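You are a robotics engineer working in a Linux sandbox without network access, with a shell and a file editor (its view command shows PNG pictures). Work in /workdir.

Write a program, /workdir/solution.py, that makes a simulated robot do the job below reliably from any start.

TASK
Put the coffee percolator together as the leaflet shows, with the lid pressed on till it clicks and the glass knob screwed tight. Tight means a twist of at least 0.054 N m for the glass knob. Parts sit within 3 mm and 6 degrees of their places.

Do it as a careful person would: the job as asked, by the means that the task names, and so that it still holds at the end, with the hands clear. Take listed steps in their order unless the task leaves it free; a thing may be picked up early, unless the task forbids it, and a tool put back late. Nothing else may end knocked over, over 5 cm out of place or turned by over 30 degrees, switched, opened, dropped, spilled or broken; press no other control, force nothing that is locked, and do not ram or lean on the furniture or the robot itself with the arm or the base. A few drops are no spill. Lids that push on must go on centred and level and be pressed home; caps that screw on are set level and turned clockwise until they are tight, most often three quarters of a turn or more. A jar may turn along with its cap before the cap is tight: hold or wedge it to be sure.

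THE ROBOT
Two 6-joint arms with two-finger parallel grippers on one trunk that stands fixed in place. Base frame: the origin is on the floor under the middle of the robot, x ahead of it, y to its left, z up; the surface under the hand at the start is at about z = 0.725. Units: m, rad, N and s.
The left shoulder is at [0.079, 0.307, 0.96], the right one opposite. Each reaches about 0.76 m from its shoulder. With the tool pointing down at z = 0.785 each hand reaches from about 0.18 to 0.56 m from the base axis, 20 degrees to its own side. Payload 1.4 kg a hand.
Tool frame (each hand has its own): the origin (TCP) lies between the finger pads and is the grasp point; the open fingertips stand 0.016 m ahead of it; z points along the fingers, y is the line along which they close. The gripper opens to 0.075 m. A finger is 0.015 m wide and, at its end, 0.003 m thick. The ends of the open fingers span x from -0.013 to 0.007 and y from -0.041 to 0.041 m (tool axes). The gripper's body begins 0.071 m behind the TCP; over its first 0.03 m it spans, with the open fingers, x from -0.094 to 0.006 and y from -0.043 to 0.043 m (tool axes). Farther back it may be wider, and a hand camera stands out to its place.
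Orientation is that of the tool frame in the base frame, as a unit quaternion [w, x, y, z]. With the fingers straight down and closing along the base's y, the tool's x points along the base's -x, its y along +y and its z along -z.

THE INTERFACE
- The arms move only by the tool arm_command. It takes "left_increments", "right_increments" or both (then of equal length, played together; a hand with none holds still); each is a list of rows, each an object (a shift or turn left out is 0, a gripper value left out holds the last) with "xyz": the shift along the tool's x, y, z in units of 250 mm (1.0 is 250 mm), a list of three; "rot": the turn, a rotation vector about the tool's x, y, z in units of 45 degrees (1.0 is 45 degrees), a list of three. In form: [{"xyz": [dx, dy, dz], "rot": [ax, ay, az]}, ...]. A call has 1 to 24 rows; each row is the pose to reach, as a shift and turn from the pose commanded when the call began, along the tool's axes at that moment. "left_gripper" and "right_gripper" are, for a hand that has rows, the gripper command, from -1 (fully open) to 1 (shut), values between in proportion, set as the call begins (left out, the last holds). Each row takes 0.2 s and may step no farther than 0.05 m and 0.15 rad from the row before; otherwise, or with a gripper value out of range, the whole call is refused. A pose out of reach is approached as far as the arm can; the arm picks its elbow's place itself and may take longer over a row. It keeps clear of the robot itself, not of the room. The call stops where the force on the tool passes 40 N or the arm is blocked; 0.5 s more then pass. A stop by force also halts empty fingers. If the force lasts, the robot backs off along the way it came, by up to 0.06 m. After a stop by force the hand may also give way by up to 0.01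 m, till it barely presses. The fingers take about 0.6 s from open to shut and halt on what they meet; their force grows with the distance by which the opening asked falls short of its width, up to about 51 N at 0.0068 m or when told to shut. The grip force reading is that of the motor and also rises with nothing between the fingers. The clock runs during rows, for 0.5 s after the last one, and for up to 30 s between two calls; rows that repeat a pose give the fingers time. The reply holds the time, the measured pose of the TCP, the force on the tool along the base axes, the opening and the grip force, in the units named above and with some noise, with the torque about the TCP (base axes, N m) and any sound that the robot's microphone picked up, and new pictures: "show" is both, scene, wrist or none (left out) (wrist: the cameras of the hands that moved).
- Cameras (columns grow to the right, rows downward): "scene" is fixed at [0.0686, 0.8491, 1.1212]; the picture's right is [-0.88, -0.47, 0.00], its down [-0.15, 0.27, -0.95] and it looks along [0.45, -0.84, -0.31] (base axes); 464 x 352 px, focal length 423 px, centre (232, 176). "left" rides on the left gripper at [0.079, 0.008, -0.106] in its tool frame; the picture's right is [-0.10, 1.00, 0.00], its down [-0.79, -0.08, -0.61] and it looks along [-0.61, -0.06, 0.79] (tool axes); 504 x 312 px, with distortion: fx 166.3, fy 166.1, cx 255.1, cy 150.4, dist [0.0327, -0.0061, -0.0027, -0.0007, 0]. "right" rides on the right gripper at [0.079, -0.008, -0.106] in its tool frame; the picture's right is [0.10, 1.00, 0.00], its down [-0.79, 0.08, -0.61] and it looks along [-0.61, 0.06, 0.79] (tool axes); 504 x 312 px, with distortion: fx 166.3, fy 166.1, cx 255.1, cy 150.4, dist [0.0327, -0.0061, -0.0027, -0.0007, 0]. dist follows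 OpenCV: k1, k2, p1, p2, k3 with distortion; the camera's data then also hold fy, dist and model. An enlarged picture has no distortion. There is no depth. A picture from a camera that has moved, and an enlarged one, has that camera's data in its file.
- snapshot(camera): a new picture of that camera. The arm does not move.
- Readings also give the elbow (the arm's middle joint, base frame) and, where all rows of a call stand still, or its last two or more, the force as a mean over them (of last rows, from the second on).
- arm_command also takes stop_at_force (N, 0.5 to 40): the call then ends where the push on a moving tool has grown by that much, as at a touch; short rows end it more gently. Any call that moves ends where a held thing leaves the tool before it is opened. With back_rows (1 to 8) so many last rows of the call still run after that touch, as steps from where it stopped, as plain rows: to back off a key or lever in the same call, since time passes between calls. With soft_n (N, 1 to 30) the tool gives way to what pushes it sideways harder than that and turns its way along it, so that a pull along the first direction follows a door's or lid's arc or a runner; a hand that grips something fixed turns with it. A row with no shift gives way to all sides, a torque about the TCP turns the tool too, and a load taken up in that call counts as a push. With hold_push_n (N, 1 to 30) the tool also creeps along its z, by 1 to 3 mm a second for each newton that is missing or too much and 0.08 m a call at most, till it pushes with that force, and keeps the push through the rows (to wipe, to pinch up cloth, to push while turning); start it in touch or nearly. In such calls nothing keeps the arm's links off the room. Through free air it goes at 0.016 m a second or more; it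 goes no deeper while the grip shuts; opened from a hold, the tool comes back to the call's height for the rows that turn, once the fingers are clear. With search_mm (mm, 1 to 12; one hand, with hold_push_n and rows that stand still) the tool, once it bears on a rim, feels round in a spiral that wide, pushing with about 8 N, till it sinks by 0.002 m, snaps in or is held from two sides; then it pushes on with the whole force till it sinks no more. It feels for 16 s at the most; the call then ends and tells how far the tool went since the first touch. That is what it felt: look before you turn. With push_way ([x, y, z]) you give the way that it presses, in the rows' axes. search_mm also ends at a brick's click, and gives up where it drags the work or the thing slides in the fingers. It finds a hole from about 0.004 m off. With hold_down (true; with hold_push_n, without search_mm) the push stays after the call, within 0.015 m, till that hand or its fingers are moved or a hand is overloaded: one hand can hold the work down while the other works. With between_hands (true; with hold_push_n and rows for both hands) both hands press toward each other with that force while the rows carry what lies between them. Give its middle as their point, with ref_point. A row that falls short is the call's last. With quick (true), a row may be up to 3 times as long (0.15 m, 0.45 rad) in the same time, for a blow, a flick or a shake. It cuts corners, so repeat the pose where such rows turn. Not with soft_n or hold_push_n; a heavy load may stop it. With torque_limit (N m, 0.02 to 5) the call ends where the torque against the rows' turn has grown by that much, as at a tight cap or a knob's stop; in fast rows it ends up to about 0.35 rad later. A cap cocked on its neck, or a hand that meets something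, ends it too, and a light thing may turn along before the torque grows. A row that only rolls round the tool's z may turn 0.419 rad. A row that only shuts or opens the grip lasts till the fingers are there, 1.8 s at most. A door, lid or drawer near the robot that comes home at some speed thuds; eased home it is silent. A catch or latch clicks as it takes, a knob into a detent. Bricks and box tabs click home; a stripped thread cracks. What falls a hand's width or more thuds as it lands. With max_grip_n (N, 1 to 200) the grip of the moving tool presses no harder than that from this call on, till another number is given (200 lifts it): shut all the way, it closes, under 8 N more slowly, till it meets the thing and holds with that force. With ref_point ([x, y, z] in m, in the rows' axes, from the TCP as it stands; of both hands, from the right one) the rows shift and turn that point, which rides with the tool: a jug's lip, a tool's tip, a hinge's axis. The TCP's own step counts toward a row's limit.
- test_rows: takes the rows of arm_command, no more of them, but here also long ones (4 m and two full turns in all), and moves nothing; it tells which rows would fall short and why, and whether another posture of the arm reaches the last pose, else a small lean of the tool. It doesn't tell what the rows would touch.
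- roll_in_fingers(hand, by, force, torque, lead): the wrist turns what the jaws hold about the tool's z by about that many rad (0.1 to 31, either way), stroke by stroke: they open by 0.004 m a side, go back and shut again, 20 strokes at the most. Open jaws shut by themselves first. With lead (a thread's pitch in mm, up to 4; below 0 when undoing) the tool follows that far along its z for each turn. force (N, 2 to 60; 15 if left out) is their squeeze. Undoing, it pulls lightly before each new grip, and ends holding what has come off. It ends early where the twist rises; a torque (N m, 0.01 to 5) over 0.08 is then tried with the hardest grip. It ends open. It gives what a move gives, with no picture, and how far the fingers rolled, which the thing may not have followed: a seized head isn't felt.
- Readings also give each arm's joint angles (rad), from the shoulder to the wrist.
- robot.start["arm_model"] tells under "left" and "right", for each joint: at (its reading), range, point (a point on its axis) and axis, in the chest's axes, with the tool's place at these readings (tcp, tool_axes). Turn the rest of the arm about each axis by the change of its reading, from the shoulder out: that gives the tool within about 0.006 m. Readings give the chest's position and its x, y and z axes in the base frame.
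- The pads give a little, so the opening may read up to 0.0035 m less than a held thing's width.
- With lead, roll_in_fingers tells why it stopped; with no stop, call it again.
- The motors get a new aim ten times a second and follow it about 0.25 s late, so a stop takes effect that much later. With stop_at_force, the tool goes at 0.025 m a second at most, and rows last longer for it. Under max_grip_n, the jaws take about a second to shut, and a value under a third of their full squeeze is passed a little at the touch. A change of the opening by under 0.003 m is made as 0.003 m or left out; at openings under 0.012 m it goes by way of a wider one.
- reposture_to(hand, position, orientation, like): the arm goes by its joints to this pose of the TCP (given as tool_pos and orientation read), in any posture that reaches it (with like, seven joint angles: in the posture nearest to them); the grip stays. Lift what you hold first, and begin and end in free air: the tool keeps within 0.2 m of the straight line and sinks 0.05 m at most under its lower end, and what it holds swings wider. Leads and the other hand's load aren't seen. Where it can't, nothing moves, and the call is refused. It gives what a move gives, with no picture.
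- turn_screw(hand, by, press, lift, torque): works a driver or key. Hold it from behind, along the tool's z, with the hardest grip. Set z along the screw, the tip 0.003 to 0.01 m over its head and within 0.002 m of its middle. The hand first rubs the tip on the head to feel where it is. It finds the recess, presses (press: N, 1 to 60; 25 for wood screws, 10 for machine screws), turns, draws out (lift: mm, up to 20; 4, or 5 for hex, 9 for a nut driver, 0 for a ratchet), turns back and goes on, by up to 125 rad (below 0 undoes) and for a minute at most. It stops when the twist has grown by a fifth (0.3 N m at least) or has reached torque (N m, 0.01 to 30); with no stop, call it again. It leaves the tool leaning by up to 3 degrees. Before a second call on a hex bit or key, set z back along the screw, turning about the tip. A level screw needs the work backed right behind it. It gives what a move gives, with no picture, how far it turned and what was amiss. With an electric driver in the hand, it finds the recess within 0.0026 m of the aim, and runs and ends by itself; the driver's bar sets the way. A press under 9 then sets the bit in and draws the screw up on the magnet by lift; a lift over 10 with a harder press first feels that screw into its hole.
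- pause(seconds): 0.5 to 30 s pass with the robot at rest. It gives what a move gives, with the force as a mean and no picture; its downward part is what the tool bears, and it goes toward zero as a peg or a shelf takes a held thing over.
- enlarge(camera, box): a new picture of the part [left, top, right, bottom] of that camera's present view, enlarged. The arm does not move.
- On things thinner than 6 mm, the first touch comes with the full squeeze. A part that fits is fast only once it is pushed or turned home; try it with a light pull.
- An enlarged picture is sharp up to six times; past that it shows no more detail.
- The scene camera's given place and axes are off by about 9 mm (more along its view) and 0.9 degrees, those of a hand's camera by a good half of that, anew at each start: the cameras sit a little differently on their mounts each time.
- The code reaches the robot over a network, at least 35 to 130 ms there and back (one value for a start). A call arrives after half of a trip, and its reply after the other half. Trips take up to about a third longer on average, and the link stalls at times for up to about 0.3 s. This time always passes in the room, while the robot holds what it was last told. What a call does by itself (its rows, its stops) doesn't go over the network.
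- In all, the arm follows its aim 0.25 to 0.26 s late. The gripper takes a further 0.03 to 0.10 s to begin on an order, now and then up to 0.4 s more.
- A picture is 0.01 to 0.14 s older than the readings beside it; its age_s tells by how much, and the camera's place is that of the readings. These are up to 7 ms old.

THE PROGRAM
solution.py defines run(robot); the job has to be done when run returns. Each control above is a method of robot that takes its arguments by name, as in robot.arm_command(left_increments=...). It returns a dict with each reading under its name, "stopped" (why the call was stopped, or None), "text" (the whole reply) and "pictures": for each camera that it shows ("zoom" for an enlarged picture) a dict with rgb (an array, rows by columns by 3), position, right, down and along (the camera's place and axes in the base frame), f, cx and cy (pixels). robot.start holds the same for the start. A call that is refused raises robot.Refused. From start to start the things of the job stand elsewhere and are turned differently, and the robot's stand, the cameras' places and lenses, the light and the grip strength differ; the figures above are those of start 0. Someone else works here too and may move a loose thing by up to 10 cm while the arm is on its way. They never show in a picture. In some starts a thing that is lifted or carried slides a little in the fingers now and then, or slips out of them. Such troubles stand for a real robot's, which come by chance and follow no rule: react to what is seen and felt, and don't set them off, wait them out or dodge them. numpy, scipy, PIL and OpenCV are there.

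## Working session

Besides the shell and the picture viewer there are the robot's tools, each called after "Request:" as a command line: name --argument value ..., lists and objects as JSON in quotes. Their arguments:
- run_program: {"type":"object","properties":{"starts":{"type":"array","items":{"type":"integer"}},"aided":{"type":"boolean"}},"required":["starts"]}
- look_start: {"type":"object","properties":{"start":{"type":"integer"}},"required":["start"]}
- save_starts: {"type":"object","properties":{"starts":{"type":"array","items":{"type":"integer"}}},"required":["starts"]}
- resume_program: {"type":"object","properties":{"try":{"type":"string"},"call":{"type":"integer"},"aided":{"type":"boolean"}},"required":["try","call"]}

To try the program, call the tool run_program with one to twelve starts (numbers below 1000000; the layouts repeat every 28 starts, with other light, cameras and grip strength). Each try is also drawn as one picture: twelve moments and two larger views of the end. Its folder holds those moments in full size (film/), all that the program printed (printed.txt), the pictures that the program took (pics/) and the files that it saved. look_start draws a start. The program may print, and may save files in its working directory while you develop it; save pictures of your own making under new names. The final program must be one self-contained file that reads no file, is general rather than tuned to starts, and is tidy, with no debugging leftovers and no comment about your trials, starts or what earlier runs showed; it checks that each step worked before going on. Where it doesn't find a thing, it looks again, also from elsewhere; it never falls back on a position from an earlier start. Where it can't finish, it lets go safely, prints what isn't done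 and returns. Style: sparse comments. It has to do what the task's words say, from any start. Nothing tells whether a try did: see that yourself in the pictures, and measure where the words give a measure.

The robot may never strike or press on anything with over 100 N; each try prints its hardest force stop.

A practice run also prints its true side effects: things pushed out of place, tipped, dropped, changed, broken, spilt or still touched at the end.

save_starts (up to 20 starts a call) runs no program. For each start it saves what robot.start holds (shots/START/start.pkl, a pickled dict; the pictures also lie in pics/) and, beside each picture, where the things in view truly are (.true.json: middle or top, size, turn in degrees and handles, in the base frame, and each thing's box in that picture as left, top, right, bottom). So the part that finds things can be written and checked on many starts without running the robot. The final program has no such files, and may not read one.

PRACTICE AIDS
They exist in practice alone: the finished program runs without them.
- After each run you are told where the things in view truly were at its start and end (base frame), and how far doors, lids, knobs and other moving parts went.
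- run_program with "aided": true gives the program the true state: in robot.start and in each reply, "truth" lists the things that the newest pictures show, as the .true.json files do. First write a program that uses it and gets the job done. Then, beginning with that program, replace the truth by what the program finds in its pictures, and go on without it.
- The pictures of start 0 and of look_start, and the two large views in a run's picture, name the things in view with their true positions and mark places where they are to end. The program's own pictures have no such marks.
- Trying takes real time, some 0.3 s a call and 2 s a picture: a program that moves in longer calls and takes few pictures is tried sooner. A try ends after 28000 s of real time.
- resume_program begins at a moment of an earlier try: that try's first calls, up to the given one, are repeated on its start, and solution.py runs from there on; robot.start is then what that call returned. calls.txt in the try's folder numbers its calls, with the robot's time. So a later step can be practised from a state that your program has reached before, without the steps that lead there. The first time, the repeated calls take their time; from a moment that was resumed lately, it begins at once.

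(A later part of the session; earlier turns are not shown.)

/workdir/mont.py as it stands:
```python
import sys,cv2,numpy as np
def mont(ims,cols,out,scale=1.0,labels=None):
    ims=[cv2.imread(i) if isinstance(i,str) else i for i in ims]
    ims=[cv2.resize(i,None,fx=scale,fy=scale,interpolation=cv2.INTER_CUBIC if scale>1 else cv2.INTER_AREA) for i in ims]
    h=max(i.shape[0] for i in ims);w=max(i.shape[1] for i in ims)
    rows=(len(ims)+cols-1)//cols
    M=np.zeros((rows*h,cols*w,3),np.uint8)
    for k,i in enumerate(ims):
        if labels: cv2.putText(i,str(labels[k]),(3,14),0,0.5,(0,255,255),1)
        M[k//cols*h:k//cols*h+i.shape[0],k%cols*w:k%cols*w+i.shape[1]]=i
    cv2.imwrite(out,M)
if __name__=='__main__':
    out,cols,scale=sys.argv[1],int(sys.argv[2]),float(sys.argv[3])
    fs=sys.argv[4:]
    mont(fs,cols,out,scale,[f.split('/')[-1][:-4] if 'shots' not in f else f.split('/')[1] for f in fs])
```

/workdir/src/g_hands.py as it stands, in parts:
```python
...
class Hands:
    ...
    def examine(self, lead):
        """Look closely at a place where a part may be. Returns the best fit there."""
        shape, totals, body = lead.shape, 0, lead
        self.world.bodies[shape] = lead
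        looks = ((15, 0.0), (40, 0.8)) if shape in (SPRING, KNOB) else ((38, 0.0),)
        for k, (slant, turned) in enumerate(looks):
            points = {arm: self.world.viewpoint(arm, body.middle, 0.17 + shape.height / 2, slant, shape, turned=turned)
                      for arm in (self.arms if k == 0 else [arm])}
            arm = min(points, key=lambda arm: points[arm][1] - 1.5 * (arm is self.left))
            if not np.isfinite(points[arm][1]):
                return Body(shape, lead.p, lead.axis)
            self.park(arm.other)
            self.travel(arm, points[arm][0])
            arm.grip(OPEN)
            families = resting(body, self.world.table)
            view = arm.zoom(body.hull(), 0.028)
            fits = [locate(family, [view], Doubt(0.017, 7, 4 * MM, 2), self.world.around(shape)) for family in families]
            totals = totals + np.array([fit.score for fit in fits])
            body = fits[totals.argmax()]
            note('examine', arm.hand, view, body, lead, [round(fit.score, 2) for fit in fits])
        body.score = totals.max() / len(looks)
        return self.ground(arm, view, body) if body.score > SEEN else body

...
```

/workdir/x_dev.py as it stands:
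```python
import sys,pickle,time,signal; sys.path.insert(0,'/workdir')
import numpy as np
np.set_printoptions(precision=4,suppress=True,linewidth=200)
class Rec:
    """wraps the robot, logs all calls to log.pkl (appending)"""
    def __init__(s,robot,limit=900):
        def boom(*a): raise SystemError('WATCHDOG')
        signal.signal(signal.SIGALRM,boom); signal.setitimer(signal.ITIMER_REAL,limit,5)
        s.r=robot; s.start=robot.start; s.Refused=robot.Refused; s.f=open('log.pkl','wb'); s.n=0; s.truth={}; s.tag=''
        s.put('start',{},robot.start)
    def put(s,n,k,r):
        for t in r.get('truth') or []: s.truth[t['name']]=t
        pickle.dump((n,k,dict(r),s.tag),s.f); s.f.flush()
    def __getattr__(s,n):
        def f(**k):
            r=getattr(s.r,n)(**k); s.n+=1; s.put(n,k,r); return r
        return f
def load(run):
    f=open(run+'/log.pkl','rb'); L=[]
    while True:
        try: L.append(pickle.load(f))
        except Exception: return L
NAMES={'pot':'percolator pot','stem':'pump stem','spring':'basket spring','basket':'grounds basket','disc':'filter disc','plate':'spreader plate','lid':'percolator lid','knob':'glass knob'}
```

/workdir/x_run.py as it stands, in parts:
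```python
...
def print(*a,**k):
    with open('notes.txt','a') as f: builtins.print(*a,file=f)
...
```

Request:
run_program --starts '[5,9,0,6,12,2]' --aided true

```text
start 5: the program ran to its end; ended at 485 s after 332 calls; force stops 0; side effects: none; picture: runs/017_start5/film.png
truly, at the start (base frame, m): percolator pot middle [0.437, 0.166, 0.792], turned -78.0 degrees; pump stem middle [0.565, 0.361, 0.804], turned -49.0 degrees; basket spring middle [0.355, -0.017, 0.741], turned 16.0 degrees; grounds basket middle [0.42, 0.369, 0.753], turned -23.0 degrees; filter disc middle [0.457, -0.041, 0.738], turned -54.0 degrees; spreader plate middle [0.477, 0.485, 0.742], turned 143.0 degrees; percolator lid middle [0.602, -0.01, 0.749], turned 110.0 degrees; glass knob middle [0.568, -0.161, 0.748], turned -126.0 degrees; yellow beaker middle [0.585, -0.35, 0.769], turned -90.0 degrees; yellow beaker lid middle [0.575, -0.455, 0.735], turned -90.0 degrees; green beaker lid middle [0.575, -0.55, 0.735], turned -90.0 degrees; purple beaker lid middle [0.575, -0.645, 0.735], turned -90.0 degrees
truly, at the end (base frame, m): percolator pot middle [0.436, 0.167, 0.792], turned -79.0 degrees; pump stem middle [0.437, 0.169, 0.8], turned -76.0 degrees; grounds basket middle [0.42, 0.369, 0.753], turned -23.0 degrees; filter disc middle [0.457, -0.041, 0.738], turned -54.0 degrees; spreader plate middle [0.477, 0.485, 0.742], turned 143.0 degrees; percolator lid middle [0.602, -0.01, 0.749], turned 110.0 degrees; glass knob middle [0.568, -0.161, 0.748], turned -126.0 degrees; teal prep board middle [0.487, -0.102, 0.729], turned -84.0 degrees; yellow beaker middle [0.585, -0.35, 0.769], turned -90.0 degrees; yellow beaker lid middle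 [0.575, -0.455, 0.735], turned -90.0 degrees; percolator leaflet middle [0.836, 0.179, 0.858], turned -100.0 degrees; blue prep board middle [0.519, 0.438, 0.729], turned -91.0 degrees; green beaker middle [0.68, -0.305, 0.769], turned -90.0 degrees; green beaker lid middle [0.575, -0.55, 0.735], turned -90.0 degrees
FAILED Trouble('no grip on the spring')

start 9: the program ran to its end; ended at 807 s after 540 calls; force stops 0; side effects: none; picture: runs/017_start9/film.png
truly, at the start (base frame, m): percolator pot middle [0.519, 0.12, 0.792], turned 74.0 degrees; pump stem middle [0.429, 0.321, 0.804], turned -116.0 degrees; basket spring middle [0.363, -0.086, 0.741], turned -128.0 degrees; grounds basket middle [0.43, 0.445, 0.753], turned -175.0 degrees; filter disc middle [0.536, -0.252, 0.736], turned -4.0 degrees; spreader plate middle [0.55, 0.402, 0.742], turned -63.0 degrees; percolator lid middle [0.538, -0.135, 0.749], turned -105.0 degrees; glass knob middle [0.299, -0.161, 0.748], turned 85.0 degrees; teal prep board middle [0.412, -0.148, 0.729], turned -82.0 degrees; blue prep board middle [0.462, 0.354, 0.729], turned -91.0 degrees; yellow beaker middle [0.535, -0.4, 0.769], turned -90.0 degrees
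truly, at the end (base frame, m): percolator pot middle [0.52, 0.119, 0.792], turned 73.0 degrees; pump stem middle [0.52, 0.116, 0.8], turned -129.0 degrees; spreader plate middle [0.519, 0.115, 0.849], turned -82.0 degrees; percolator lid middle [0.519, 0.116, 0.87], turned -45.0 degrees; glass knob middle [0.299, -0.161, 0.748], turned 85.0 degrees; yellow beaker middle [0.535, -0.4, 0.769], turned -90.0 degrees; percolator leaflet middle [0.777, 0.077, 0.858], turned -82.0 degrees; yellow beaker lid middle [0.525, -0.505, 0.735], turned -90.0 degrees; blue prep board middle [0.462, 0.354, 0.729], turned -91.0 degrees; teal prep board middle [0.412, -0.148, 0.729], turned -82.0 degrees; green beaker lid middle [0.525, -0.6, 0.735], turned -90.0 degrees; green beaker middle [0.63, -0.355, 0.769], turned -90.0 degrees; purple beaker lid middle [0.525, -0.695, 0.735], turned -90.0 degrees; cup caddy middle [0.654, -0.6, 0.741], turned -90.0 degrees
FAILED Trouble('the pot is not where it was seen')

start 0: the program ran to its end; ended at 635 s after 476 calls; force stops 0; side effects: none; picture: runs/017_start0/film.png
truly, at the start (base frame, m): percolator pot middle [0.386, 0.041, 0.792], turned -59.0 degrees; pump stem middle [0.524, 0.245, 0.804], turned -127.0 degrees; basket spring middle [0.374, -0.177, 0.741], turned 126.0 degrees; grounds basket middle [0.39, 0.214, 0.753], turned -170.0 degrees; filter disc middle [0.32, -0.242, 0.738], turned -110.0 degrees; spreader plate middle [0.443, 0.411, 0.742], turned 158.0 degrees; percolator lid middle [0.518, -0.178, 0.749], turned 102.0 degrees; glass knob middle [0.452, -0.366, 0.74], turned -108.0 degrees; blue prep board middle [0.438, 0.32, 0.729], turned -83.0 degrees; teal prep board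 middle [0.433, -0.205, 0.729], turned -92.0 degrees; yellow beaker middle [0.535, -0.45, 0.769], turned -90.0 degrees
truly, at the end (base frame, m): percolator pot middle [0.385, 0.042, 0.792], turned -60.0 degrees; percolator lid middle [0.384, 0.044, 0.87], turned 152.0 degrees; glass knob middle [0.303, -0.136, 0.749], turned -120.0 degrees; teal prep board middle [0.433, -0.205, 0.729], turned -92.0 degrees; yellow beaker middle [0.535, -0.45, 0.769], turned -90.0 degrees; yellow beaker lid middle [0.525, -0.555, 0.735], turned -90.0 degrees; green beaker middle [0.63, -0.405, 0.769], turned -90.0 degrees; green beaker lid middle [0.525, -0.65, 0.735], turned -90.0 degrees
FAILED Refused('row 1 steps farther than a row can; nothing moved')

start 6: the program ran to its end; ended at 332 s after 201 calls; force stops 0; side effects: none; picture: runs/017_start6/film.png
truly, at the start (base frame, m): percolator pot middle [0.419, 0.033, 0.792], turned 149.0 degrees; pump stem middle [0.501, 0.208, 0.804], turned 98.0 degrees; basket spring middle [0.334, -0.112, 0.732], turned 91.0 degrees; grounds basket middle [0.311, 0.292, 0.753], turned 26.0 degrees; filter disc middle [0.546, -0.321, 0.738], turned 176.0 degrees; spreader plate middle [0.604, 0.242, 0.742], turned 98.0 degrees; percolator lid middle [0.351, -0.282, 0.749], turned 21.0 degrees; glass knob middle [0.639, -0.191, 0.748], turned -12.0 degrees; blue prep board middle [0.453, 0.307, 0.729], turned -87.0 degrees; teal prep board middle [0.493, -0.212, 0.729], turned -93.0 degrees
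truly, at the end (base frame, m): percolator pot middle [0.419, 0.033, 0.792], turned 149.0 degrees; pump stem middle [0.42, 0.03, 0.8], turned 79.0 degrees; basket spring middle [0.291, -0.062, 0.732], turned 94.0 degrees; grounds basket middle [0.311, 0.292, 0.753], turned 26.0 degrees; filter disc middle [0.546, -0.321, 0.738], turned 176.0 degrees; spreader plate middle [0.604, 0.242, 0.742], turned 98.0 degrees; percolator lid middle [0.351, -0.282, 0.749], turned 21.0 degrees; glass knob middle [0.639, -0.191, 0.748], turned -12.0 degrees; teal prep board middle [0.493, -0.212, 0.729], turned -93.0 degrees; yellow beaker middle [0.585, -0.45, 0.769], turned -90.0 degrees; blue prep board middle [0.453, 0.307, 0.729], turned -87.0 degrees
FAILED Refused('row 1 steps farther than a row can; nothing moved')

start 12: the program ran to its end; ended at 478 s after 272 calls; force stops 7, the hardest at 46 N; side effects: none; picture: runs/017_start12/film.png
truly, at the start (base frame, m): percolator pot middle [0.427, 0.129, 0.792], turned 166.0 degrees; pump stem middle [0.725, 0.359, 0.739], turned 99.0 degrees; basket spring middle [0.625, -0.126, 0.741], turned 77.0 degrees; grounds basket middle [0.46, 0.268, 0.753], turned -60.0 degrees; filter disc middle [0.347, -0.03, 0.73], turned -138.0 degrees; spreader plate middle [0.537, 0.445, 0.742], turned -159.0 degrees; percolator lid middle [0.433, -0.228, 0.749], turned 97.0 degrees; glass knob middle [0.529, -0.142, 0.748], turned 101.0 degrees; teal prep board middle [0.522, -0.159, 0.729], turned -86.0 degrees; blue prep board middle [0.478, 0.37, 0.729], turned -85.0 degrees; yellow beaker middle [0.585, -0.4, 0.769], turned -90.0 degrees
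truly, at the end (base frame, m): percolator pot middle [0.427, 0.129, 0.792], turned 166.0 degrees; pump stem middle [0.725, 0.359, 0.739], turned 99.0 degrees; basket spring middle [0.625, -0.126, 0.741], turned 77.0 degrees; grounds basket middle [0.46, 0.268, 0.753], turned -60.0 degrees; filter disc middle [0.347, -0.03, 0.73], turned -138.0 degrees; spreader plate middle [0.537, 0.445, 0.742], turned -159.0 degrees; percolator lid middle [0.433, -0.228, 0.749], turned 97.0 degrees; glass knob middle [0.529, -0.142, 0.748], turned 101.0 degrees; percolator leaflet middle [0.843, 0.135, 0.858], turned -102.0 degrees; blue prep board middle [0.478, 0.37, 0.729], turned -85.0 degrees; yellow beaker middle [0.585, -0.4, 0.769], turned -90.0 degrees; teal prep board middle [0.522, -0.159, 0.729], turned -86.0 degrees; yellow beaker lid middle [0.575, -0.505, 0.735], turned -90.0 degrees; green beaker middle [0.68, -0.355, 0.769], turned -90.0 degrees
FAILED Trouble('stopped in row 5 (left hand): the force on the tool passed its limit at 44 N (the readings are from after the stop); the commanded pose is no

start 2: the program ran to its end; ended at 568 s after 408 calls; force stops 0; side effects: none; picture: runs/017_start2/film.png
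truly, at the start (base frame, m): percolator pot middle [0.541, 0.194, 0.792], turned -77.0 degrees; pump stem middle [0.507, 0.42, 0.804], turned 99.0 degrees; basket spring middle [0.294, 0.012, 0.733], turned 47.0 degrees; grounds basket middle [0.263, 0.347, 0.753], turned -177.0 degrees; filter disc middle [0.453, -0.15, 0.738], turned -55.0 degrees; spreader plate middle [0.346, 0.504, 0.742], turned 106.0 degrees; percolator lid middle [0.43, 0.002, 0.749], turned 88.0 degrees; glass knob middle [0.312, -0.134, 0.748], turned 151.0 degrees; teal prep board middle [0.444, -0.083, 0.729], turned -70.0 degrees; blue prep board middle [0.396, 0.431, 0.729], turned -87.0 degrees; yellow beaker middle [0.535, -0.35, 0.769], turned -90.0 degrees
truly, at the end (base frame, m): percolator pot middle [0.539, 0.194, 0.792], turned -75.0 degrees; pump stem middle [0.539, 0.195, 0.8], turned 66.0 degrees; grounds basket middle [0.263, 0.347, 0.753], turned -177.0 degrees; filter disc middle [0.453, -0.15, 0.738], turned -55.0 degrees; spreader plate middle [0.346, 0.504, 0.742], turned 106.0 degrees; percolator lid middle [0.43, 0.002, 0.749], turned 88.0 degrees; glass knob middle [0.312, -0.134, 0.748], turned 151.0 degrees; blue prep board middle [0.396, 0.431, 0.729], turned -87.0 degrees; yellow beaker middle [0.535, -0.35, 0.769], turned -90.0 degrees; yellow beaker lid middle [0.525, -0.455, 0.735], turned -90.0 degrees; green beaker lid middle [0.525, -0.55, 0.735], turned -90.0 degrees; teal prep board middle [0.444, -0.083, 0.729], turned -70.0 degrees; green beaker middle [0.63, -0.305, 0.769], turned -90.0 degrees; purple beaker lid middle [0.525, -0.645, 0.735], turned -90.0 degrees
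FAILED Trouble('the basket is not where it was seen')
```

```bash
cd /workdir; cat > nt.sh <<'E'
# usage: nt.sh run from to   (compact notes between two patterns)
sed -n "/$2/,/$3/p" runs/$1/notes.txt | grep -v -E "#[0-9]+ pot .* sc 0.[6-9]" | sed -E 's/ +/ /g; s/\[ /[/g; s/ \]/]/g; s/([0-9]\.[0-9])[0-9]{3}/\1/g; s/^\[([0-9]+) [0-9]+s\]/\1/' | cut -c1-${W:-150}
E
chmod +x nt.sh; ./nt.sh 017_start5 calib "Traceback" | head -90
```

```text
38 calibration 1 0.0
38 #1 stock pot [0.437 0.164] basket [0.424 0.362] lid [0.588 -0.016] disc [0.448 -0.044] plate [0.482 0.476] stem [0.568 0.352] knob [0.558 -0.164] s
38 ===== pump stem
42 #2 examine left stem sc 0.87 d [2.1 -0.3 -1.9] da 1.4 tilt 0.6 [np.float64(0.87)]
42 plan left 0 20 None
46 #3 sight left stem sc 0.91 d [0.9 0.9 1.7] da 0.1 tilt 0.7
51 #4 sight left stem sc 0.90 d [-0.5 -0.5 -1.1] da 0.1 tilt 0.8
54 gripped 0.0 [-0.3 -0.433 -1.0]
56 #5 held left stem sc 0.88 d [0.6 0.2 0.7] da 0.2 tilt 0.8
61 #8 held left stem sc 0.88 d [-0.1 -0.4 0.6] da 0.3 tilt 1.1
64 aim [-0.5 -0.9 -0.3] 0.5
67 aim [-0.7 1.3 -1.4] 0.1
69 aim [0.5 -0.7 -0.1] 0.1
71 aim [0.5 -0.9 -0.0] 0.1
73 aim [-0.603 0.5 -0.1] 0.1
74 lower 0.006 [-0.1 -0.6 1.1] [-0.4, 0.4, 0.2]
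75 press 2 None [0.4 0.1 0.8] [-0.2, -0.7, 3.8] None
75 foot [-2.0 0.1 5.8]
80 #16 seated stem sc 0.78 d [0.8 1. -0.9] da 1.9 tilt 1.9
 TRUTH stem [1. 0.] [4. 148.] tilt 2 yaw -72.0 pot [0.437, 0.166, 0.792] -78.0 0
80 ===== spring
84 #17 examine left spring sc 0.76 d [9.9 9.6 1.] da 2.9 tilt 2.9 [np.float64(0.76), np.float64(0.59)]
87 #18 examine left spring sc 0.76 d [14.6 9.3 -2.5] da 4.7 tilt 4.7 [np.float64(0.76), np.float64(0.76)]
87 plan left 0 20 None
91 #19 sight left spring sc 0.81 d [-2. 1.2 0.9] da 4.2 tilt 2.2
94 #20 sight left spring sc 0.88 d [-0.1 -1.1 2.2] da 1.6 tilt 1.8
97 gripped 0.0 [0.4 -0.8 0.0]
99 #21 held left spring sc 0.93 d [-0.2 -0.5 1.7] da 0.8 tilt 2.0
104 #24 held left spring sc 0.77 d [0.8 -0.2 -2.] da 1.7 tilt 1.2
104 #25 stem stem sc 0.67 d [0. -0. 1.3] da 0.3 tilt 1.9
108 #28 held left spring sc 0.77 d [-0.2 0.5 3.] da 3.9 tilt 4.1
108 #29 stem stem sc 0.65 d [-0. -0.1 0.2] da 0.1 tilt 1.9
108 aim [-0.0 -0.0 1.4] 4.0
111 #32 held left spring sc 0.71 d [2.3 -0.2 -1.5] da 3.7 tilt 3.4
111 #33 stem stem sc 0.70 d [-0.3 0.1 -0.3] da 0.4 tilt 2.3
111 aim [2.8 0.1 -1.1] 3.3
114 #36 held left spring sc 0.72 d [-0.2 -0.3 0.5] da 1.0 tilt 1.3
114 #37 stem stem sc 0.72 d [-0.2 -0. -0.6] da 0.2 tilt 2.5
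114 aim [0.6 1.4 0.0] 1.244
117 #40 held left spring sc 0.74 d [-2. -0.8 1.3] da 0.2 tilt 0.1
117 #41 stem stem sc 0.71 d [-0.1 0. 0.1] da 0.1 tilt 2.6
117 aim [-2.442 1.2 0.3] 0.0
120 #44 held left spring sc 0.71 d [0.1 -0.4 -2.4] da 0.7 tilt 0.7
120 #45 stem stem sc 0.72 d [-0. -0. 0.] da 0.0 tilt 2.6
120 aim [-1.3 -0.4 -3.1] 0.7
123 #48 held left spring sc 0.73 d [0. -0.4 0.2] da 1.6 tilt 1.4
123 #49 stem stem sc 0.75 d [0. -0. 0.1] da 0.0 tilt 2.6
123 aim [-0.6 -0.4 -1.5] 1.367
124 lower 0.137 [0.0 -0.5 2.2] [0.2, 0.7, 0.7]
126 #52 held left spring sc 0.71 d [0.2 0. 1.] da 1.3 tilt 1.5
126 #53 stem stem sc 0.83 d [0.2 -1.1 -0.] da 0.8 tilt 2.7
126 entered 140.0 1.4
126 depth 77.0
127 lower 0.077 [51.8 -17.2 39.7] [-0.5, 0.0, 21.8]
127 foot [60.3 -19.7 119.2]
132 #56 seated spring sc 0.90 d [-2.3 0.1 12.4] da 0.8 tilt 0.8
132 #57 stem stem sc 0.75 d [1.1 0.4 0.5] da 2.5 tilt 0.3
132 TROUBLE the spring is not in its place
163 #58 stock pot [0.424 0.165] stem [0.426 0.165] basket [0.424 0.364] lid [0.588 -0.016] disc [0.446 -0.044] plate [0.482 0.476] knob [0.56 -0.164] 
168 #61 seated spring sc 0.88 d [-0.8 0.3 7.1] da 2.4 tilt 2.4
168 #62 stem stem sc 0.76 d [0.1 0.1 -0.] da 0.2 tilt 0.3
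168 TROUBLE there is no free pose for the spring
199 #63 stock pot [0.436 0.164] stem [0.438 0.163] basket [0.424 0.362] lid [0.588 -0.016] disc [0.446 -0.046] plate [0.482 0.474] knob [0.558 -0.164]
203 #64 examine left spring sc 0.39 d [11.9 -17.4 0.9] da 90.5 tilt 90.5 [np.float64(0.21), np.float64(0.39)]
203 TROUBLE the spring is not where it was seen
233 #65 stock pot [0.435 0.165] stem [0.437 0.165] basket [0.424 0.362] lid [0.588 -0.016] disc [0.446 -0.046] plate [0.482 0.476] knob [0.558 -0.164]
237 #66 examine left spring sc 0.04 d [-6. 7. -0.9] da 90.0 tilt 90.0 [np.float64(0.03), np.float64(0.04)]
240 #67 examine left spring sc 0.12 d [-20.6 4.6 -0.8] da 89.8 tilt 89.8 [np.float64(0.1), np.float64(0.12)]
240 TROUBLE no clear way for the hand
270 #68 stock pot [0.435 0.165] stem [0.437 0.165] basket [0.424 0.362] lid [0.588 -0.016] disc [0.446 -0.044] plate [0.482 0.476] knob [0.558 -0.164]
274 #69 examine left spring sc 0.45 d [-10.5 -1.8 -1.6] da 90.1 tilt 90.1 [np.float64(0.26), np.float64(0.45)]
277 #70 examine left spring sc 0.00 d [-21.4 -36.8 -5.1] da 90.0 tilt 90.0 [0.0, 0.0]
280 #71 examine left spring sc 0.45 d [-4.2 -24.7 -0.9] da 89.3 tilt 89.3 [np.float64(0.21), np.float64(0.45)]
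283 #72 examine left spring sc 0.22 d [17.8 -30.4 0.2] da 90.4 tilt 90.4 [np.float64(0.14), np.float64(0.22)]
286 #73 examine left spring sc 0.05 d [13.6 -22.7 -0.6] da 89.9 tilt 89.9 [np.float64(0.04), np.float64(0.05)]
289 #74 examine left spring sc 0.20 d [17.5 -40.5 -1.4] da 90.1 tilt 90.1 [0.0, np.float64(0.2)]
289 TROUBLE the spring is not where it was seen
319 #75 stock pot [0.437 0.164] stem [0.439 0.164] basket [0.424 0.364] lid [0.588 -0.016] disc [0.446 -0.046] plate [0.482 0.474] knob [0.558 -0.164]
323 #76 examine left spring sc 0.39 d [-13.1 -21.8 -3.3] da 90.9 tilt 90.9 [np.float64(0.21), np.float64(0.39)]
326 #77 examine left spring sc 0.55 d [-45.3 -20.1 -4.5] da 90.0 tilt 90.0 [np.float64(0.3), np.float64(0.55)]
329 #78 examine left spring sc 0.36 d [-0.3 -15.2 -1.6] da 89.7 tilt 89.7 [np.float64(0.29), np.float64(0.36)]
332 #79 examine left spring sc 0.33 d [-3.4 -38.5 -0.7] da 89.4 tilt 89.4 [np.float64(0.21), np.float64(0.33)]
332 TROUBLE no grip on the spring
Traceback (most recent call last):
```

```bash
cd /workdir; R=runs/017_start5; python3 mont.py v/a.png 4 .9 $R/ov/016*.jpg $R/ov/024*.jpg $R/ov/032*.jpg $R/ov/052*.jpg $R/ov/056*.jpg $R/ov/061*.jpg; python3 - <<'E'
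from x_dev import *
L=load('runs/017_start5')
for i in range(122,131):
    n,k,r,t=L[i]; print(i,n,{a:(len(b),np.round(np.array(b[-1].get('xyz',[0]*3))*250,1)) if isinstance(b,list) and isinstance(b[0],dict) else b for a,b in k.items()},r.get('left_tool_pos'),r.get('left_ft_force'),r.get('left_finger_gap'),r.get('left_joint angles'),r.get('stopped'),r.get('heard'))
E
```

```text
122 enlarge {'camera': 'left', 'box': [148, 29, 353, 156]} None None None None None None
123 enlarge {'camera': 'right', 'box': [209, 24, 311, 87]} None None None None None None
124 arm_command {'left_increments': (4, array([ 5.6, -0.5, 10. ]))} [0.4333, 0.1699, 0.8827] [0.2, 0.7, 0.7] 0.0141 [0.368, 0.271, 0.0, 1.944, 0.443, 1.672, 0.089] None None
125 enlarge {'camera': 'left', 'box': [155, 38, 347, 158]} None None None None None None
126 enlarge {'camera': 'right', 'box': [213, 24, 308, 82]} None None None None None None
127 arm_command {'left_increments': (11, array([31.1, -3. , 55. ]))} [0.4858, 0.153, 0.8577] [-0.5, 0.0, 21.8] 0.0139 [0.363, 0.36, 0.0, 2.054, -0.012, 1.677, 0.086] None None
128 arm_command {'left_increments': (6, array([0, 0, 0])), 'left_gripper': 0.3893333333333334, 'max_grip_n': 200} [0.4871, 0.1518, 0.8577] [-0.3, -0.9, 19.8] 0.023 [0.367, 0.361, 0.0, 2.054, -0.023, 1.682, 0.101] None None
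129 arm_command {'left_increments': (8, array([-41.8,   1.7, -44.8]))} [0.4479, 0.1678, 0.877] [-0.3, 0.3, -1.5] 0.023 [0.36, 0.335, 0.0, 1.878, 0.454, 1.667, 0.073] None None
130 arm_command {'left_increments': (4, array([-37.2,  -5.6, -70.5]))} [0.4462, 0.1585, 0.9585] [-3.1, 1.2, -1.1] 0.023 [0.358, 0.51, 0.0, 1.253, 1.155, 1.592, 0.024] None None
```

View /workdir/v/a.png

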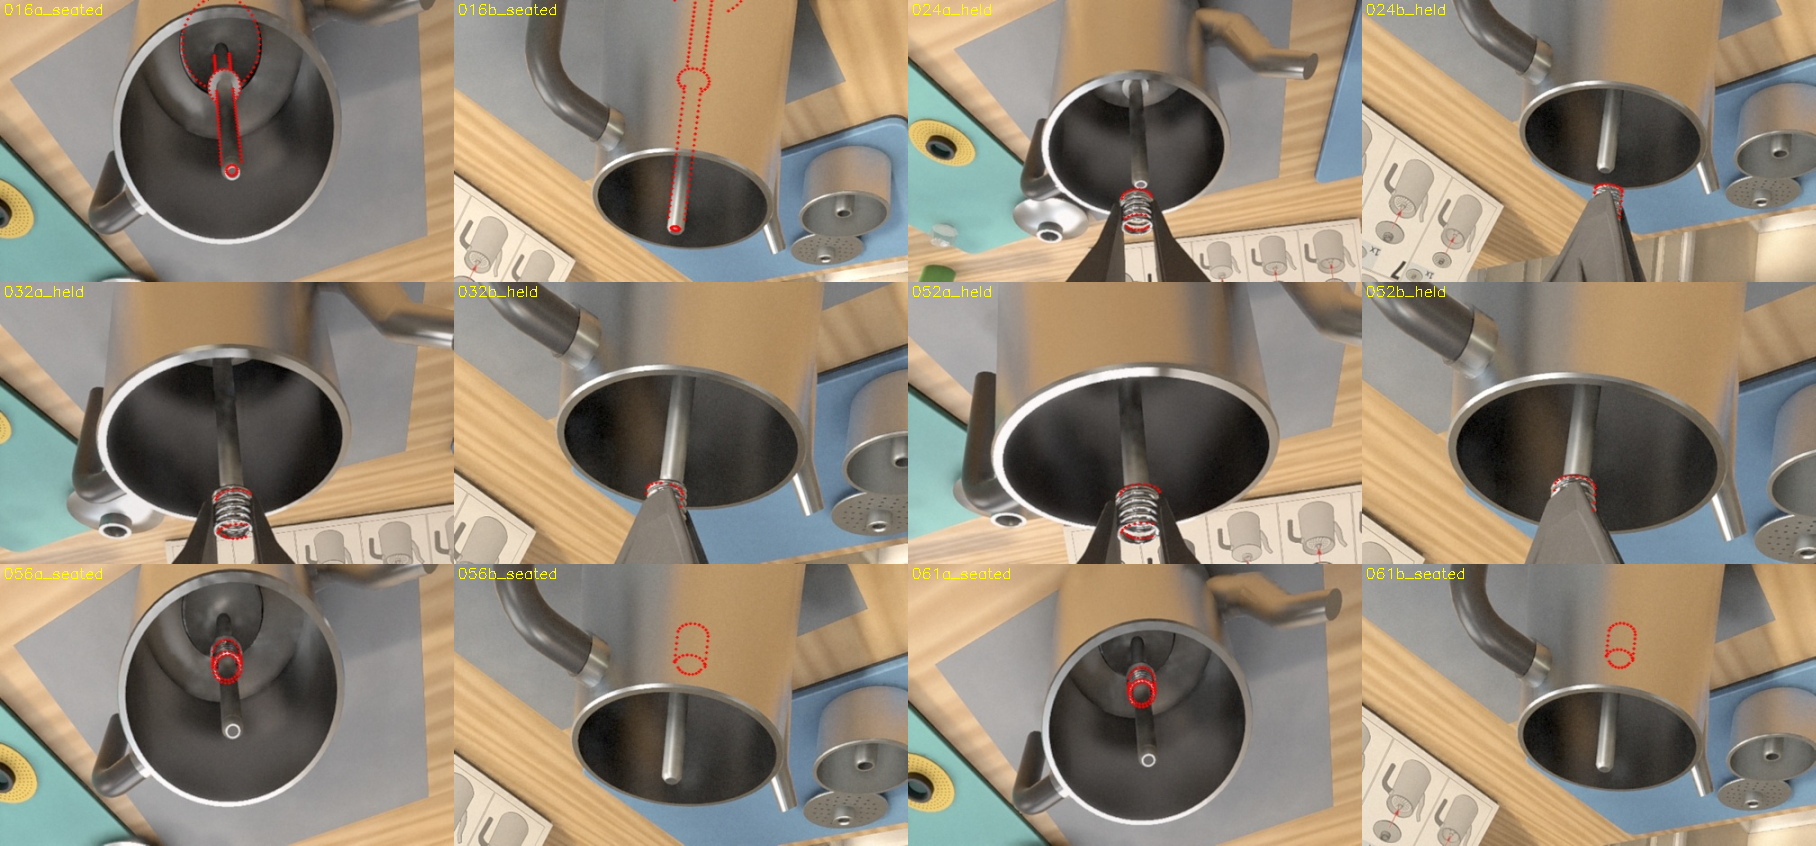

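```bash
cd /workdir; sed -i 's/\[round(fit.score, 2) for fit in fits\]/np.round([fit.score for fit in fits], 2)/' src/g_hands.py; for s in 9 0 2 6; do echo "--- $s"; ./nt.sh 017_start$s calib NONE | grep -E "TRUTH|TROUBLE|=====|seated|foot|lower|depth|entered|click|twist|plan|put down|Error|File" | cut -c1-125 | head -62; done
```

```text
--- 9
38 ===== pump stem
42 plan left 0 25 None
75 lower 0.006 [-0.3 -0.1 0.7] [2.0, -0.4, 3.6]
76 foot [0.3 -0.071 6.4]
81 #17 seated stem sc 0.66 d [0.6 -0.1 0.4] da 0.4 tilt 0.4
 TRUTH stem [1. 0.] [4. 146.] tilt 0 yaw -127.0 pot [0.519, 0.12, 0.792] 74.0 0
81 ===== spring
88 plan left 0 20 None
121 lower 0.137 [0.2 0.4 0.118] [0.6, -0.1, 1.8]
123 entered 138.6 0.8
123 depth 71.0
124 lower 0.071 [1.4 -0.1 -0.877] [-1.5, 1.0, 0.1]
124 foot [1.6 -0.3 70.1]
129 #53 seated spring sc 0.81 d [-2.1 -0.3 5.2] da 2.5 tilt 2.5
129 TROUBLE the spring is not in its place
165 #58 seated spring sc 0.84 d [-1.6 -0.2 4.4] da 1.9 tilt 1.9
 TRUTH spring [0. 1.] [65. 81.] tilt 0 yaw -97.0 pot [0.52, 0.118, 0.792] 73.0 0
165 ===== basket
169 plan left 0 20 None
198 lower 0.137 [-0.5 0.7 -0.674] [-5.8, 3.6, -1.5]
200 entered 136.6 0.3
200 depth 81.0
201 lower 0.084 [0.3 -0.0 0.2] [0.6, 0.1, 0.6]
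202 foot [0.7 -0.2 80.3]
207 #86 seated basket sc 0.80 d [0.6 -0.4 0.4] da 1.0 tilt 1.0
 TRUTH basket [0. 0.] [81. 121.] tilt 0 yaw 146.0 pot [0.52, 0.118, 0.792] 73.0 0
207 ===== filter disc
211 plan right 0 40 (array([0.368, 0. , 0.725]), array([0., 0., 1.]))
228 put down [1.8 3.1 -1.4]
234 plan left 0 20 None
257 lower 0.137 [-0.6 0.7 0.7] [1.1, -0.5, 1.1]
259 entered 137.8 1.0
259 depth 84.0
260 lower 0.087 [-0.9 0.9 -0.1] [2.2, 0.4, 0.3]
261 foot [-1.3 0.0 83.2]
266 #111 seated disc sc 0.85 d [-0.6 0.6 0.7] da 1.1 tilt 1.1
 TRUTH disc [0. 1.] [84. 95.] tilt 0 yaw 61.0 pot [0.52, 0.118, 0.792] 73.0 0
266 ===== spreader plate
270 plan left 0 20 None
295 lower 0.137 [0.3 -1.1 1.6] [-1.1, -0.3, 0.5]
297 entered 138.4 1.2
297 depth 115.0
298 lower 0.118 [0.1 -0.2 -0.4] [-1.4, 0.4, 1.2]
299 foot [1.485 -0.4 115.11]
304 #131 seated plate sc 0.69 d [0.4 -0.8 0.7] da 1.3 tilt 1.3
 TRUTH plate [0. 0.] [115. 133.] tilt 0 yaw -82.0 pot [0.52, 0.118, 0.792] 73.0 0
304 ===== lid
308 plan right 0 10 (array([0.352, 0.016, 0.725]), array([0., 0., 1.]))
327 put down [-0.8 -1.2 4.7]
333 plan left 0 20 None
366 lower 0.133 [-0.5 -0.3 1.8] [2.8, -1.1, -1.4]
368 entered 134.5 0.7
370 click 16 True
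371 foot [1.0 0.9 127.3]
375 TROUBLE the pot is not where it was seen
408 TROUBLE the pot is not where it was seen
441 TROUBLE the pot is not where it was seen
474 TROUBLE the pot is not where it was seen
507 TROUBLE the pot is not where it was seen
540 TROUBLE the pot is not where it was seen
 File "/workdir/x_full.py", line 4, in run
 File "/workdir/core.py", line 1724, in assemble
--- 0
38 ===== pump stem
42 plan left 0 20 None
71 lower 0.006 [-0.1 0.5 1.5] [0.1, 1.1, 0.3]
72 foot [-0.9 -0.3 4.9]
77 #15 seated stem sc 0.76 d [-1. -0. 0.2] da 0.4 tilt 0.4
 TRUTH stem [-0. -0.] [4. 146.] tilt 0 yaw -165.0 pot [0.386, 0.041, 0.792] -59.0 0
77 ===== spring
84 plan left 0 25 None
126 lower 0.137 [7.3 -8.8 8.0] [-0.1, -0.7, 10.8]
128 entered 147.4 1.7
129 lower 0.153 [-3.07 1.4 -4.9] [-1.5, 0.5, 4.7]
149 lower 0.137 [0.1 0.2 1.1] [0.4, 0.3, 0.5]
151 entered 138.735 0.3
151 depth 74.0
152 lower 0.074 [1.6 0.2 1.5] [-0.4, 0.7, 0.8]
152 foot [0.5 1.1 75.623]
157 #83 seated spring sc 0.81 d [-0.3 -0.9 -1.8] da 1.9 tilt 1.9
 TRUTH spring [-0. -0.] [65. 81.] tilt 0 yaw 115.0 pot [0.385, 0.042, 0.792] -59.0 0
157 ===== basket
161 plan left 0 20 None
192 lower 0.137 [0.6 0.9 3.1] [-0.1, 0.5, 0.5]
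194 entered 140.7 0.4
194 depth 81.0
195 lower 0.084 [-0.4 -0.5 -1.3] [-1.4, 1.4, 0.3]
196 foot [-1.1 0.6 80.9]
201 #111 seated basket sc 0.82 d [-1.7 0.8 0.5] da 0.7 tilt 0.7
 TRUTH basket [-0. 1.] [81. 121.] tilt 0 yaw 173.0 pot [0.385, 0.042, 0.792] -59.0 0
201 ===== filter disc
205 plan left 0 30 None
239 lower 0.137 [-2.0 0.1 0.6] [-0.4, 0.9, 1.0]
241 entered 138.0 0.1
241 depth 93.0
242 lower 0.093 [1.0 0.1 1.077] [0.6, -0.4, 0.8]
242 foot [-0.6 2.6 94.1]
247 #143 seated disc sc 0.81 d [-1.8 0.4 0.1] da 1.3 tilt 1.3
 TRUTH disc [-0. 1.] [84. 95.] tilt 0 yaw -76.0 pot [0.385, 0.042, 0.792] -59.0 0
247 ===== spreader plate
251 plan left 0 20 None
278 lower 0.137 [0.4 0.5 1.3] [-0.8, -0.5, -0.1]
280 entered 138.1 0.1
280 depth 115.0
281 lower 0.118 [0.4 -0.9 0.7] [0.8, -1.0, 0.3]
282 foot [0.1 1.5 115.2]
287 #171 seated plate sc 0.76 d [-2.3 0.9 1.1] da 0.7 tilt 0.7
 TRUTH plate [-0. 1.] [115. 133.] tilt 0 yaw 126.0 pot [0.385, 0.042, 0.792] -59.0 0
287 ===== lid
291 plan right 0 5 (array([0.336, -0.16 , 0.733]), array([0., 0., 1.]))
310 put down [0.8 0.7 6.522]
317 plan left 0 20 None
354 lower 0.133 [-0.8 -0.4 1.1] [1.5, 0.3, -0.2]
356 entered 133.8 0.9
358 click 16 True
359 foot [0.9 0.0 127.4]
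364 #205 seated lid sc 0.45 d [0.5 -0.4 -1.7] da 2.8 tilt 2.8
 TRUTH lid [1. -1.] [128. 161.] tilt 0 yaw 152.0 pot [0.385, 0.042, 0.792] -60.0 0
364 ===== glass knob
371 plan right 0 -130 (array([0.317, -0.136, 0.748]), array([-0.87, 0.5 , 0.]))
388 put down [0.186 -0.8 -1.4]
398 plan left 0 -40 (array([0.352, 0.24 , 0.733]), array([0., 0., 1.]))
415 TROUBLE the grip on the glass knob missed
454 plan left 0 -40 (array([0.352, 0.24 , 0.733]), array([0., 0., 1.]))
471 TROUBLE the grip on the glass knob missed
--- 2
38 ===== pump stem
42 plan left 0 25 None
71 lower 0.006 [1.8 -1.4 3.7] [1.8, -0.8, 4.7]
72 foot [2.2 -2.1 9.8]
77 #16 seated stem sc 0.67 d [0.9 -0.7 0.6] da 0.6 tilt 0.6
 TRUTH stem [1. -2.] [4. 146.] tilt 0 yaw 64.0 pot [0.541, 0.194, 0.792] -77.0 0
77 ===== spring
84 plan left 0 20 None
124 lower 0.137 [-0.7 -0.8 0.815] [-5.9, 1.5, -0.8]
126 entered 138.0 4.1
127 lower 0.153 [-0.0 0.0 -1.1] [-6.5, 1.8, -1.4]
138 lower 0.137 [-1.0 0.4 0.2] [1.5, -0.6, 1.3]
140 entered 138.1 1.2
140 depth 65.0
141 lower 0.068 [1.4 -0.8 0.5] [-0.7, -0.8, 1.1]
142 foot [2.7 -0.8 67.3]
147 #76 seated spring sc 0.81 d [-1.8 -1.6 5.7] da 2.6 tilt 2.6
147 TROUBLE the spring is not in its place
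184 #81 seated spring sc 0.74 d [0.4 -1.2 1.5] da 2.3 tilt 2.3
 TRUTH spring [1. -2.] [65. 81.] tilt 0 yaw 112.0 pot [0.539, 0.194, 0.792] -75.0 0
184 ===== basket
188 plan left 0 20 None
197 TROUBLE the basket is not where it was seen
231 plan left 0 20 None
239 TROUBLE the basket is not where it was seen
273 plan left 0 20 None
282 TROUBLE the basket is not where it was seen
316 plan left 0 20 None
324 TROUBLE the basket is not where it was seen
358 plan left 0 20 None
366 TROUBLE the basket is not where it was seen
400 plan left 0 20 None
408 TROUBLE the basket is not where it was seen
 File "/workdir/x_full.py", line 4, in run
 File "/workdir/core.py", line 1724, in assemble
 File "/workdir/core.py", line 1716, in persist
 File "/workdir/core.py", line 1712, in persist
 File "/workdir/core.py", line 1644, in install
 File "/workdir/core.py", line 1466, in fetch
 File "/workdir/core.py", line 1396, in pick
--- 6
38 ===== pump stem
42 plan left 0 20 None
67 lower 0.006 [-0.1 -1.741 -0.3] [-1.0, -0.2, -0.1]
68 foot [1.0 -1.8 3.7]
73 #14 seated stem sc 0.69 d [0.8 -1.5 -2.] da 0.7 tilt 0.7
 TRUTH stem [-2. -1.] [4. 146.] tilt 0 yaw 79.0 pot [0.419, 0.033, 0.792] 149.0 0
73 ===== spring
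80 TROUBLE no grip on the spring
118 TROUBLE no grip on the spring
156 plan left 0 80 (array([0.359, -0.06 , 0.732]), array([-0.87, -0.5 , 0.]))
160 TROUBLE the spring is not where it was seen
199 plan left 1 60 (array([0.384, -0.128, 0.733]), array([0., 0., 1.]))
 File "/workdir/x_full.py", line 4, in run
 File "/workdir/core.py", line 1724, in assemble
 File "/workdir/core.py", line 1712, in persist
 File "/workdir/core.py", line 1644, in install
 File "/workdir/core.py", line 1466, in fetch
 File "/workdir/core.py", line 1388, in pick
 File "/workdir/core.py", line 1322, in travel
 File "/workdir/core.py", line 714, in follow
 File "/workdir/core.py", line 710, in command
 File "/workdir/core.py", line 781, in call
 File "/workdir/x_dev.py", line 16, in f
```

```bash
cd /workdir; ./nt.sh 017_start0 "===== spring" "entered" | cut -c1-100; R=runs/017_start0; ls $R/ov | grep held | sed -n 4,22p | tr '\n' ' '; python3 mont.py v/a.png 4 .9 $R/ov/04[3-9]*held.jpg $R/ov/05[0-5]*held.jpg $(ls runs/017_start2/ov/*sight* | tail -2)
```

```text
77 ===== spring
81 #16 examine right spring sc 0.78 d [6.7 12.9 1.3] da 4.6 tilt 4.6 [np.float64(0.78), np.float64(0
84 #17 examine right spring sc 0.73 d [5.6 12.7 2.] da 4.0 tilt 4.0 [np.float64(0.73), np.float64(0.
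84 plan left 0 25 None
90 #18 sight left spring sc 0.87 d [-4.1 1.4 1.] da 2.1 tilt 2.0
94 #19 sight left spring sc 0.90 d [-0.4 -2.9 -1.5] da 1.7 tilt 0.8
99 gripped 0.0 [-0.3 0.3 1.3]
101 #20 held left spring sc 0.85 d [2. 0.8 -1.7] da 1.4 tilt 1.8
106 #23 held left spring sc 0.74 d [-3. 0.1 2.2] da 0.4 tilt 1.6
106 #24 stem stem sc 0.66 d [-0.1 0. 0.2] da 0.3 tilt 0.1
110 #27 held left spring sc 0.68 d [0.5 -0.1 0.1] da 0.2 tilt 0.7
110 #28 stem stem sc 0.72 d [1. -0.2 -0.2] da 0.9 tilt 0.8
110 aim [0.168 -1.6 0.6] 0.6
113 #31 held left spring sc 0.68 d [1.5 -0.7 -1.1] da 0.6 tilt 1.1
113 #32 stem stem sc 0.75 d [-0.1 0.4 -0.2] da 0.2 tilt 0.8
113 aim [1.6 -3.6 -0.1] 1.0
116 #35 held left spring sc 0.65 d [-0.4 0.2 0.1] da 1.1 tilt 1.1
116 #36 stem stem sc 0.70 d [-1.2 0.3 -0.1] da 0.6 tilt 0.5
116 aim [1.5 -3.263 -0.4] 1.131
119 #39 held left spring sc 0.73 d [3.3 0. -1.5] da 2.9 tilt 2.7
119 #40 stem stem sc 0.74 d [-0.7 0.3 0.] da 0.4 tilt 0.5
119 aim [5.4 -5.8 -2.3] 2.6
122 #43 held left spring sc 0.77 d [-1.1 0.2 0.4] da 1.2 tilt 1.6
122 #44 stem stem sc 0.46 d [-0.3 0.7 -0.6] da 0.6 tilt 1.0
122 aim [-1.571 1.2 -1.2] 1.6
125 #47 held left spring sc 0.72 d [-0.3 -0.4 -0.1] da 1.2 tilt 0.9
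125 #48 stem stem sc 0.46 d [-0. 0.3 -0.] da 0.3 tilt 1.3
125 aim [-0.5 0.5 -1.1] 0.8
126 lower 0.137 [7.3 -8.8 8.0] [-0.1, -0.7, 10.8]
128 #51 held left spring sc 0.73 d [-0.3 -0.2 -0.] da 1.8 tilt 1.7
128 #52 stem stem sc 0.49 d [0.7 -1. 0.2] da 0.9 tilt 0.6
128 entered 147.4 1.7
020a_held.jpg 023a_held.jpg 023b_held.jpg 027a_held.jpg 027b_held.jpg 031a_held.jpg 031b_held.jpg 035a_held.jpg 035b_held.jpg 039a_held.jpg 039b_held.jpg 043a_held.jpg 043b_held.jpg 047a_held.jpg 047b_held.jpg 051a_held.jpg 051b_held.jpg 055a_held.jpg 055b_held.jpg 
```

View /workdir/v/a.png

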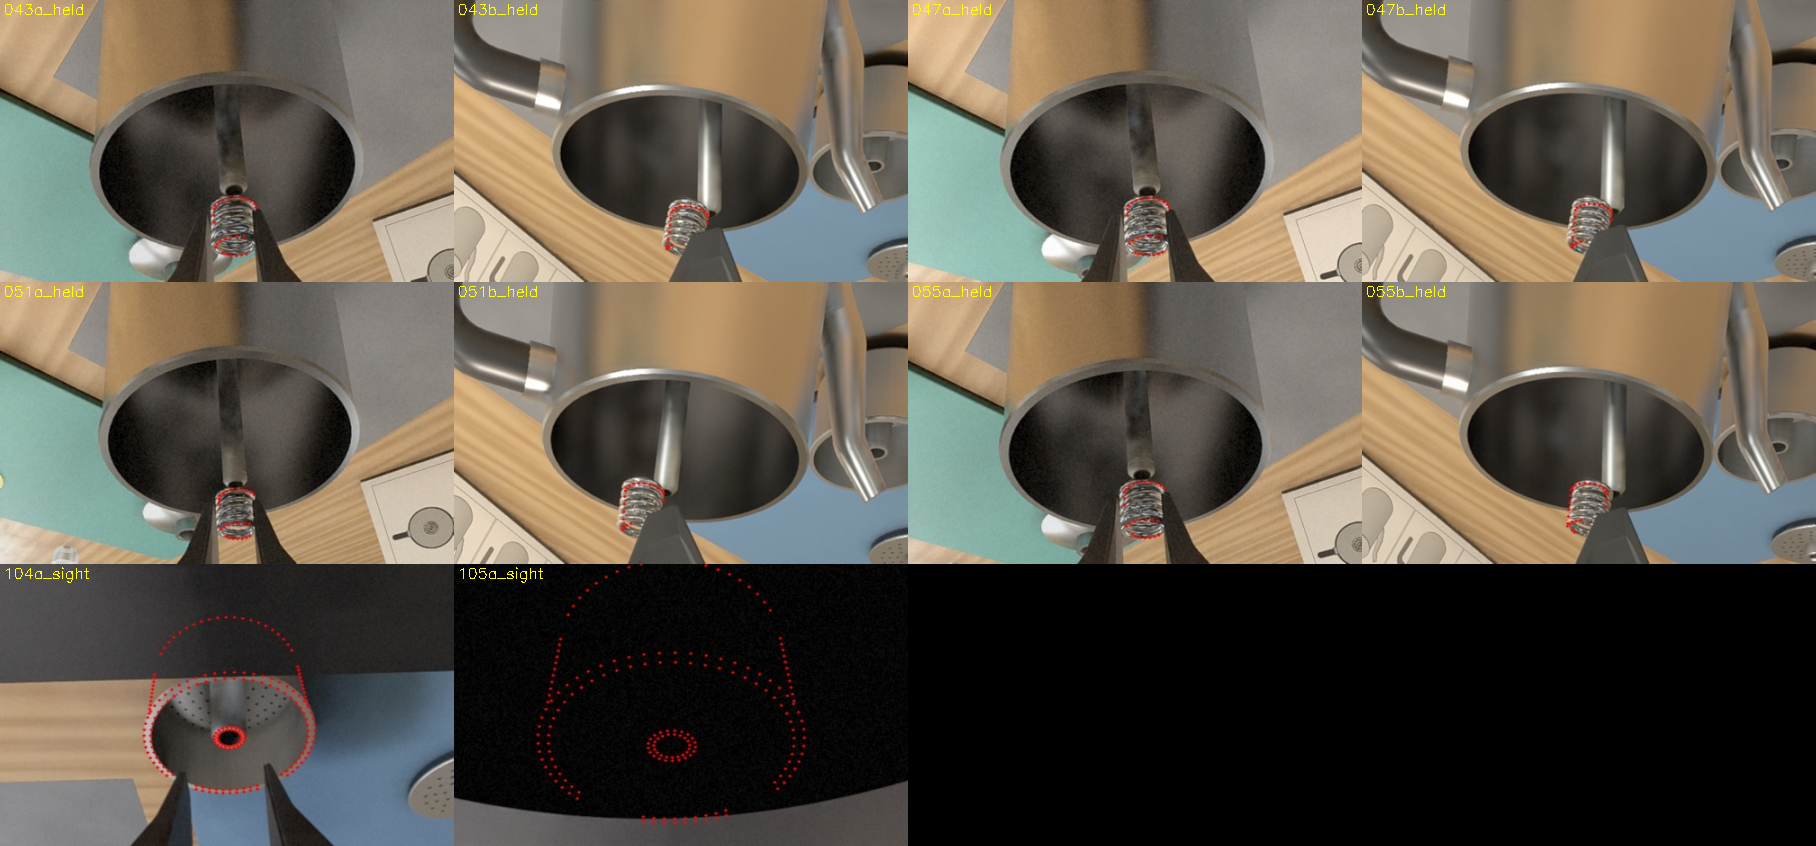

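```bash
cd /workdir; ls runs/017_start2/film | head -20; python3 - <<'E'
from x_data import *
L=load('runs/017_start2')
for i in (195,196,197):
    n,k,r,t=L[i]
    print(i,n,r.get('left_tool_pos'),r.get('left_joint angles'),{c:p['position'] for c,p in r.get('pictures',{}).items()})
E
python3 mont.py v/a.png 2 1.5 start0/pics/000_scene.png runs/017_start2/film/$(ls runs/017_start2/film | sed -n 6p)
```

```text
00_0s.png
01_25s.png
02_44s.png
03_97s.png
04_120s.png
05_160s.png
06_189s.png
07_240s.png
08_306s.png
09_391s.png
10_469s.png
11_568s.png
195 arm_command [0.2542, 0.3433, 0.7824] [-0.227, 0.005, 0.0, 2.707, 0.164, 1.51, -0.195] {}
196 arm_command [0.2542, 0.3433, 0.7824] [-0.227, 0.005, 0.0, 2.707, 0.164, 1.51, -0.195] {}
197 enlarge None None {'zoom': array([0.1491, 0.3504, 0.8637])}
```

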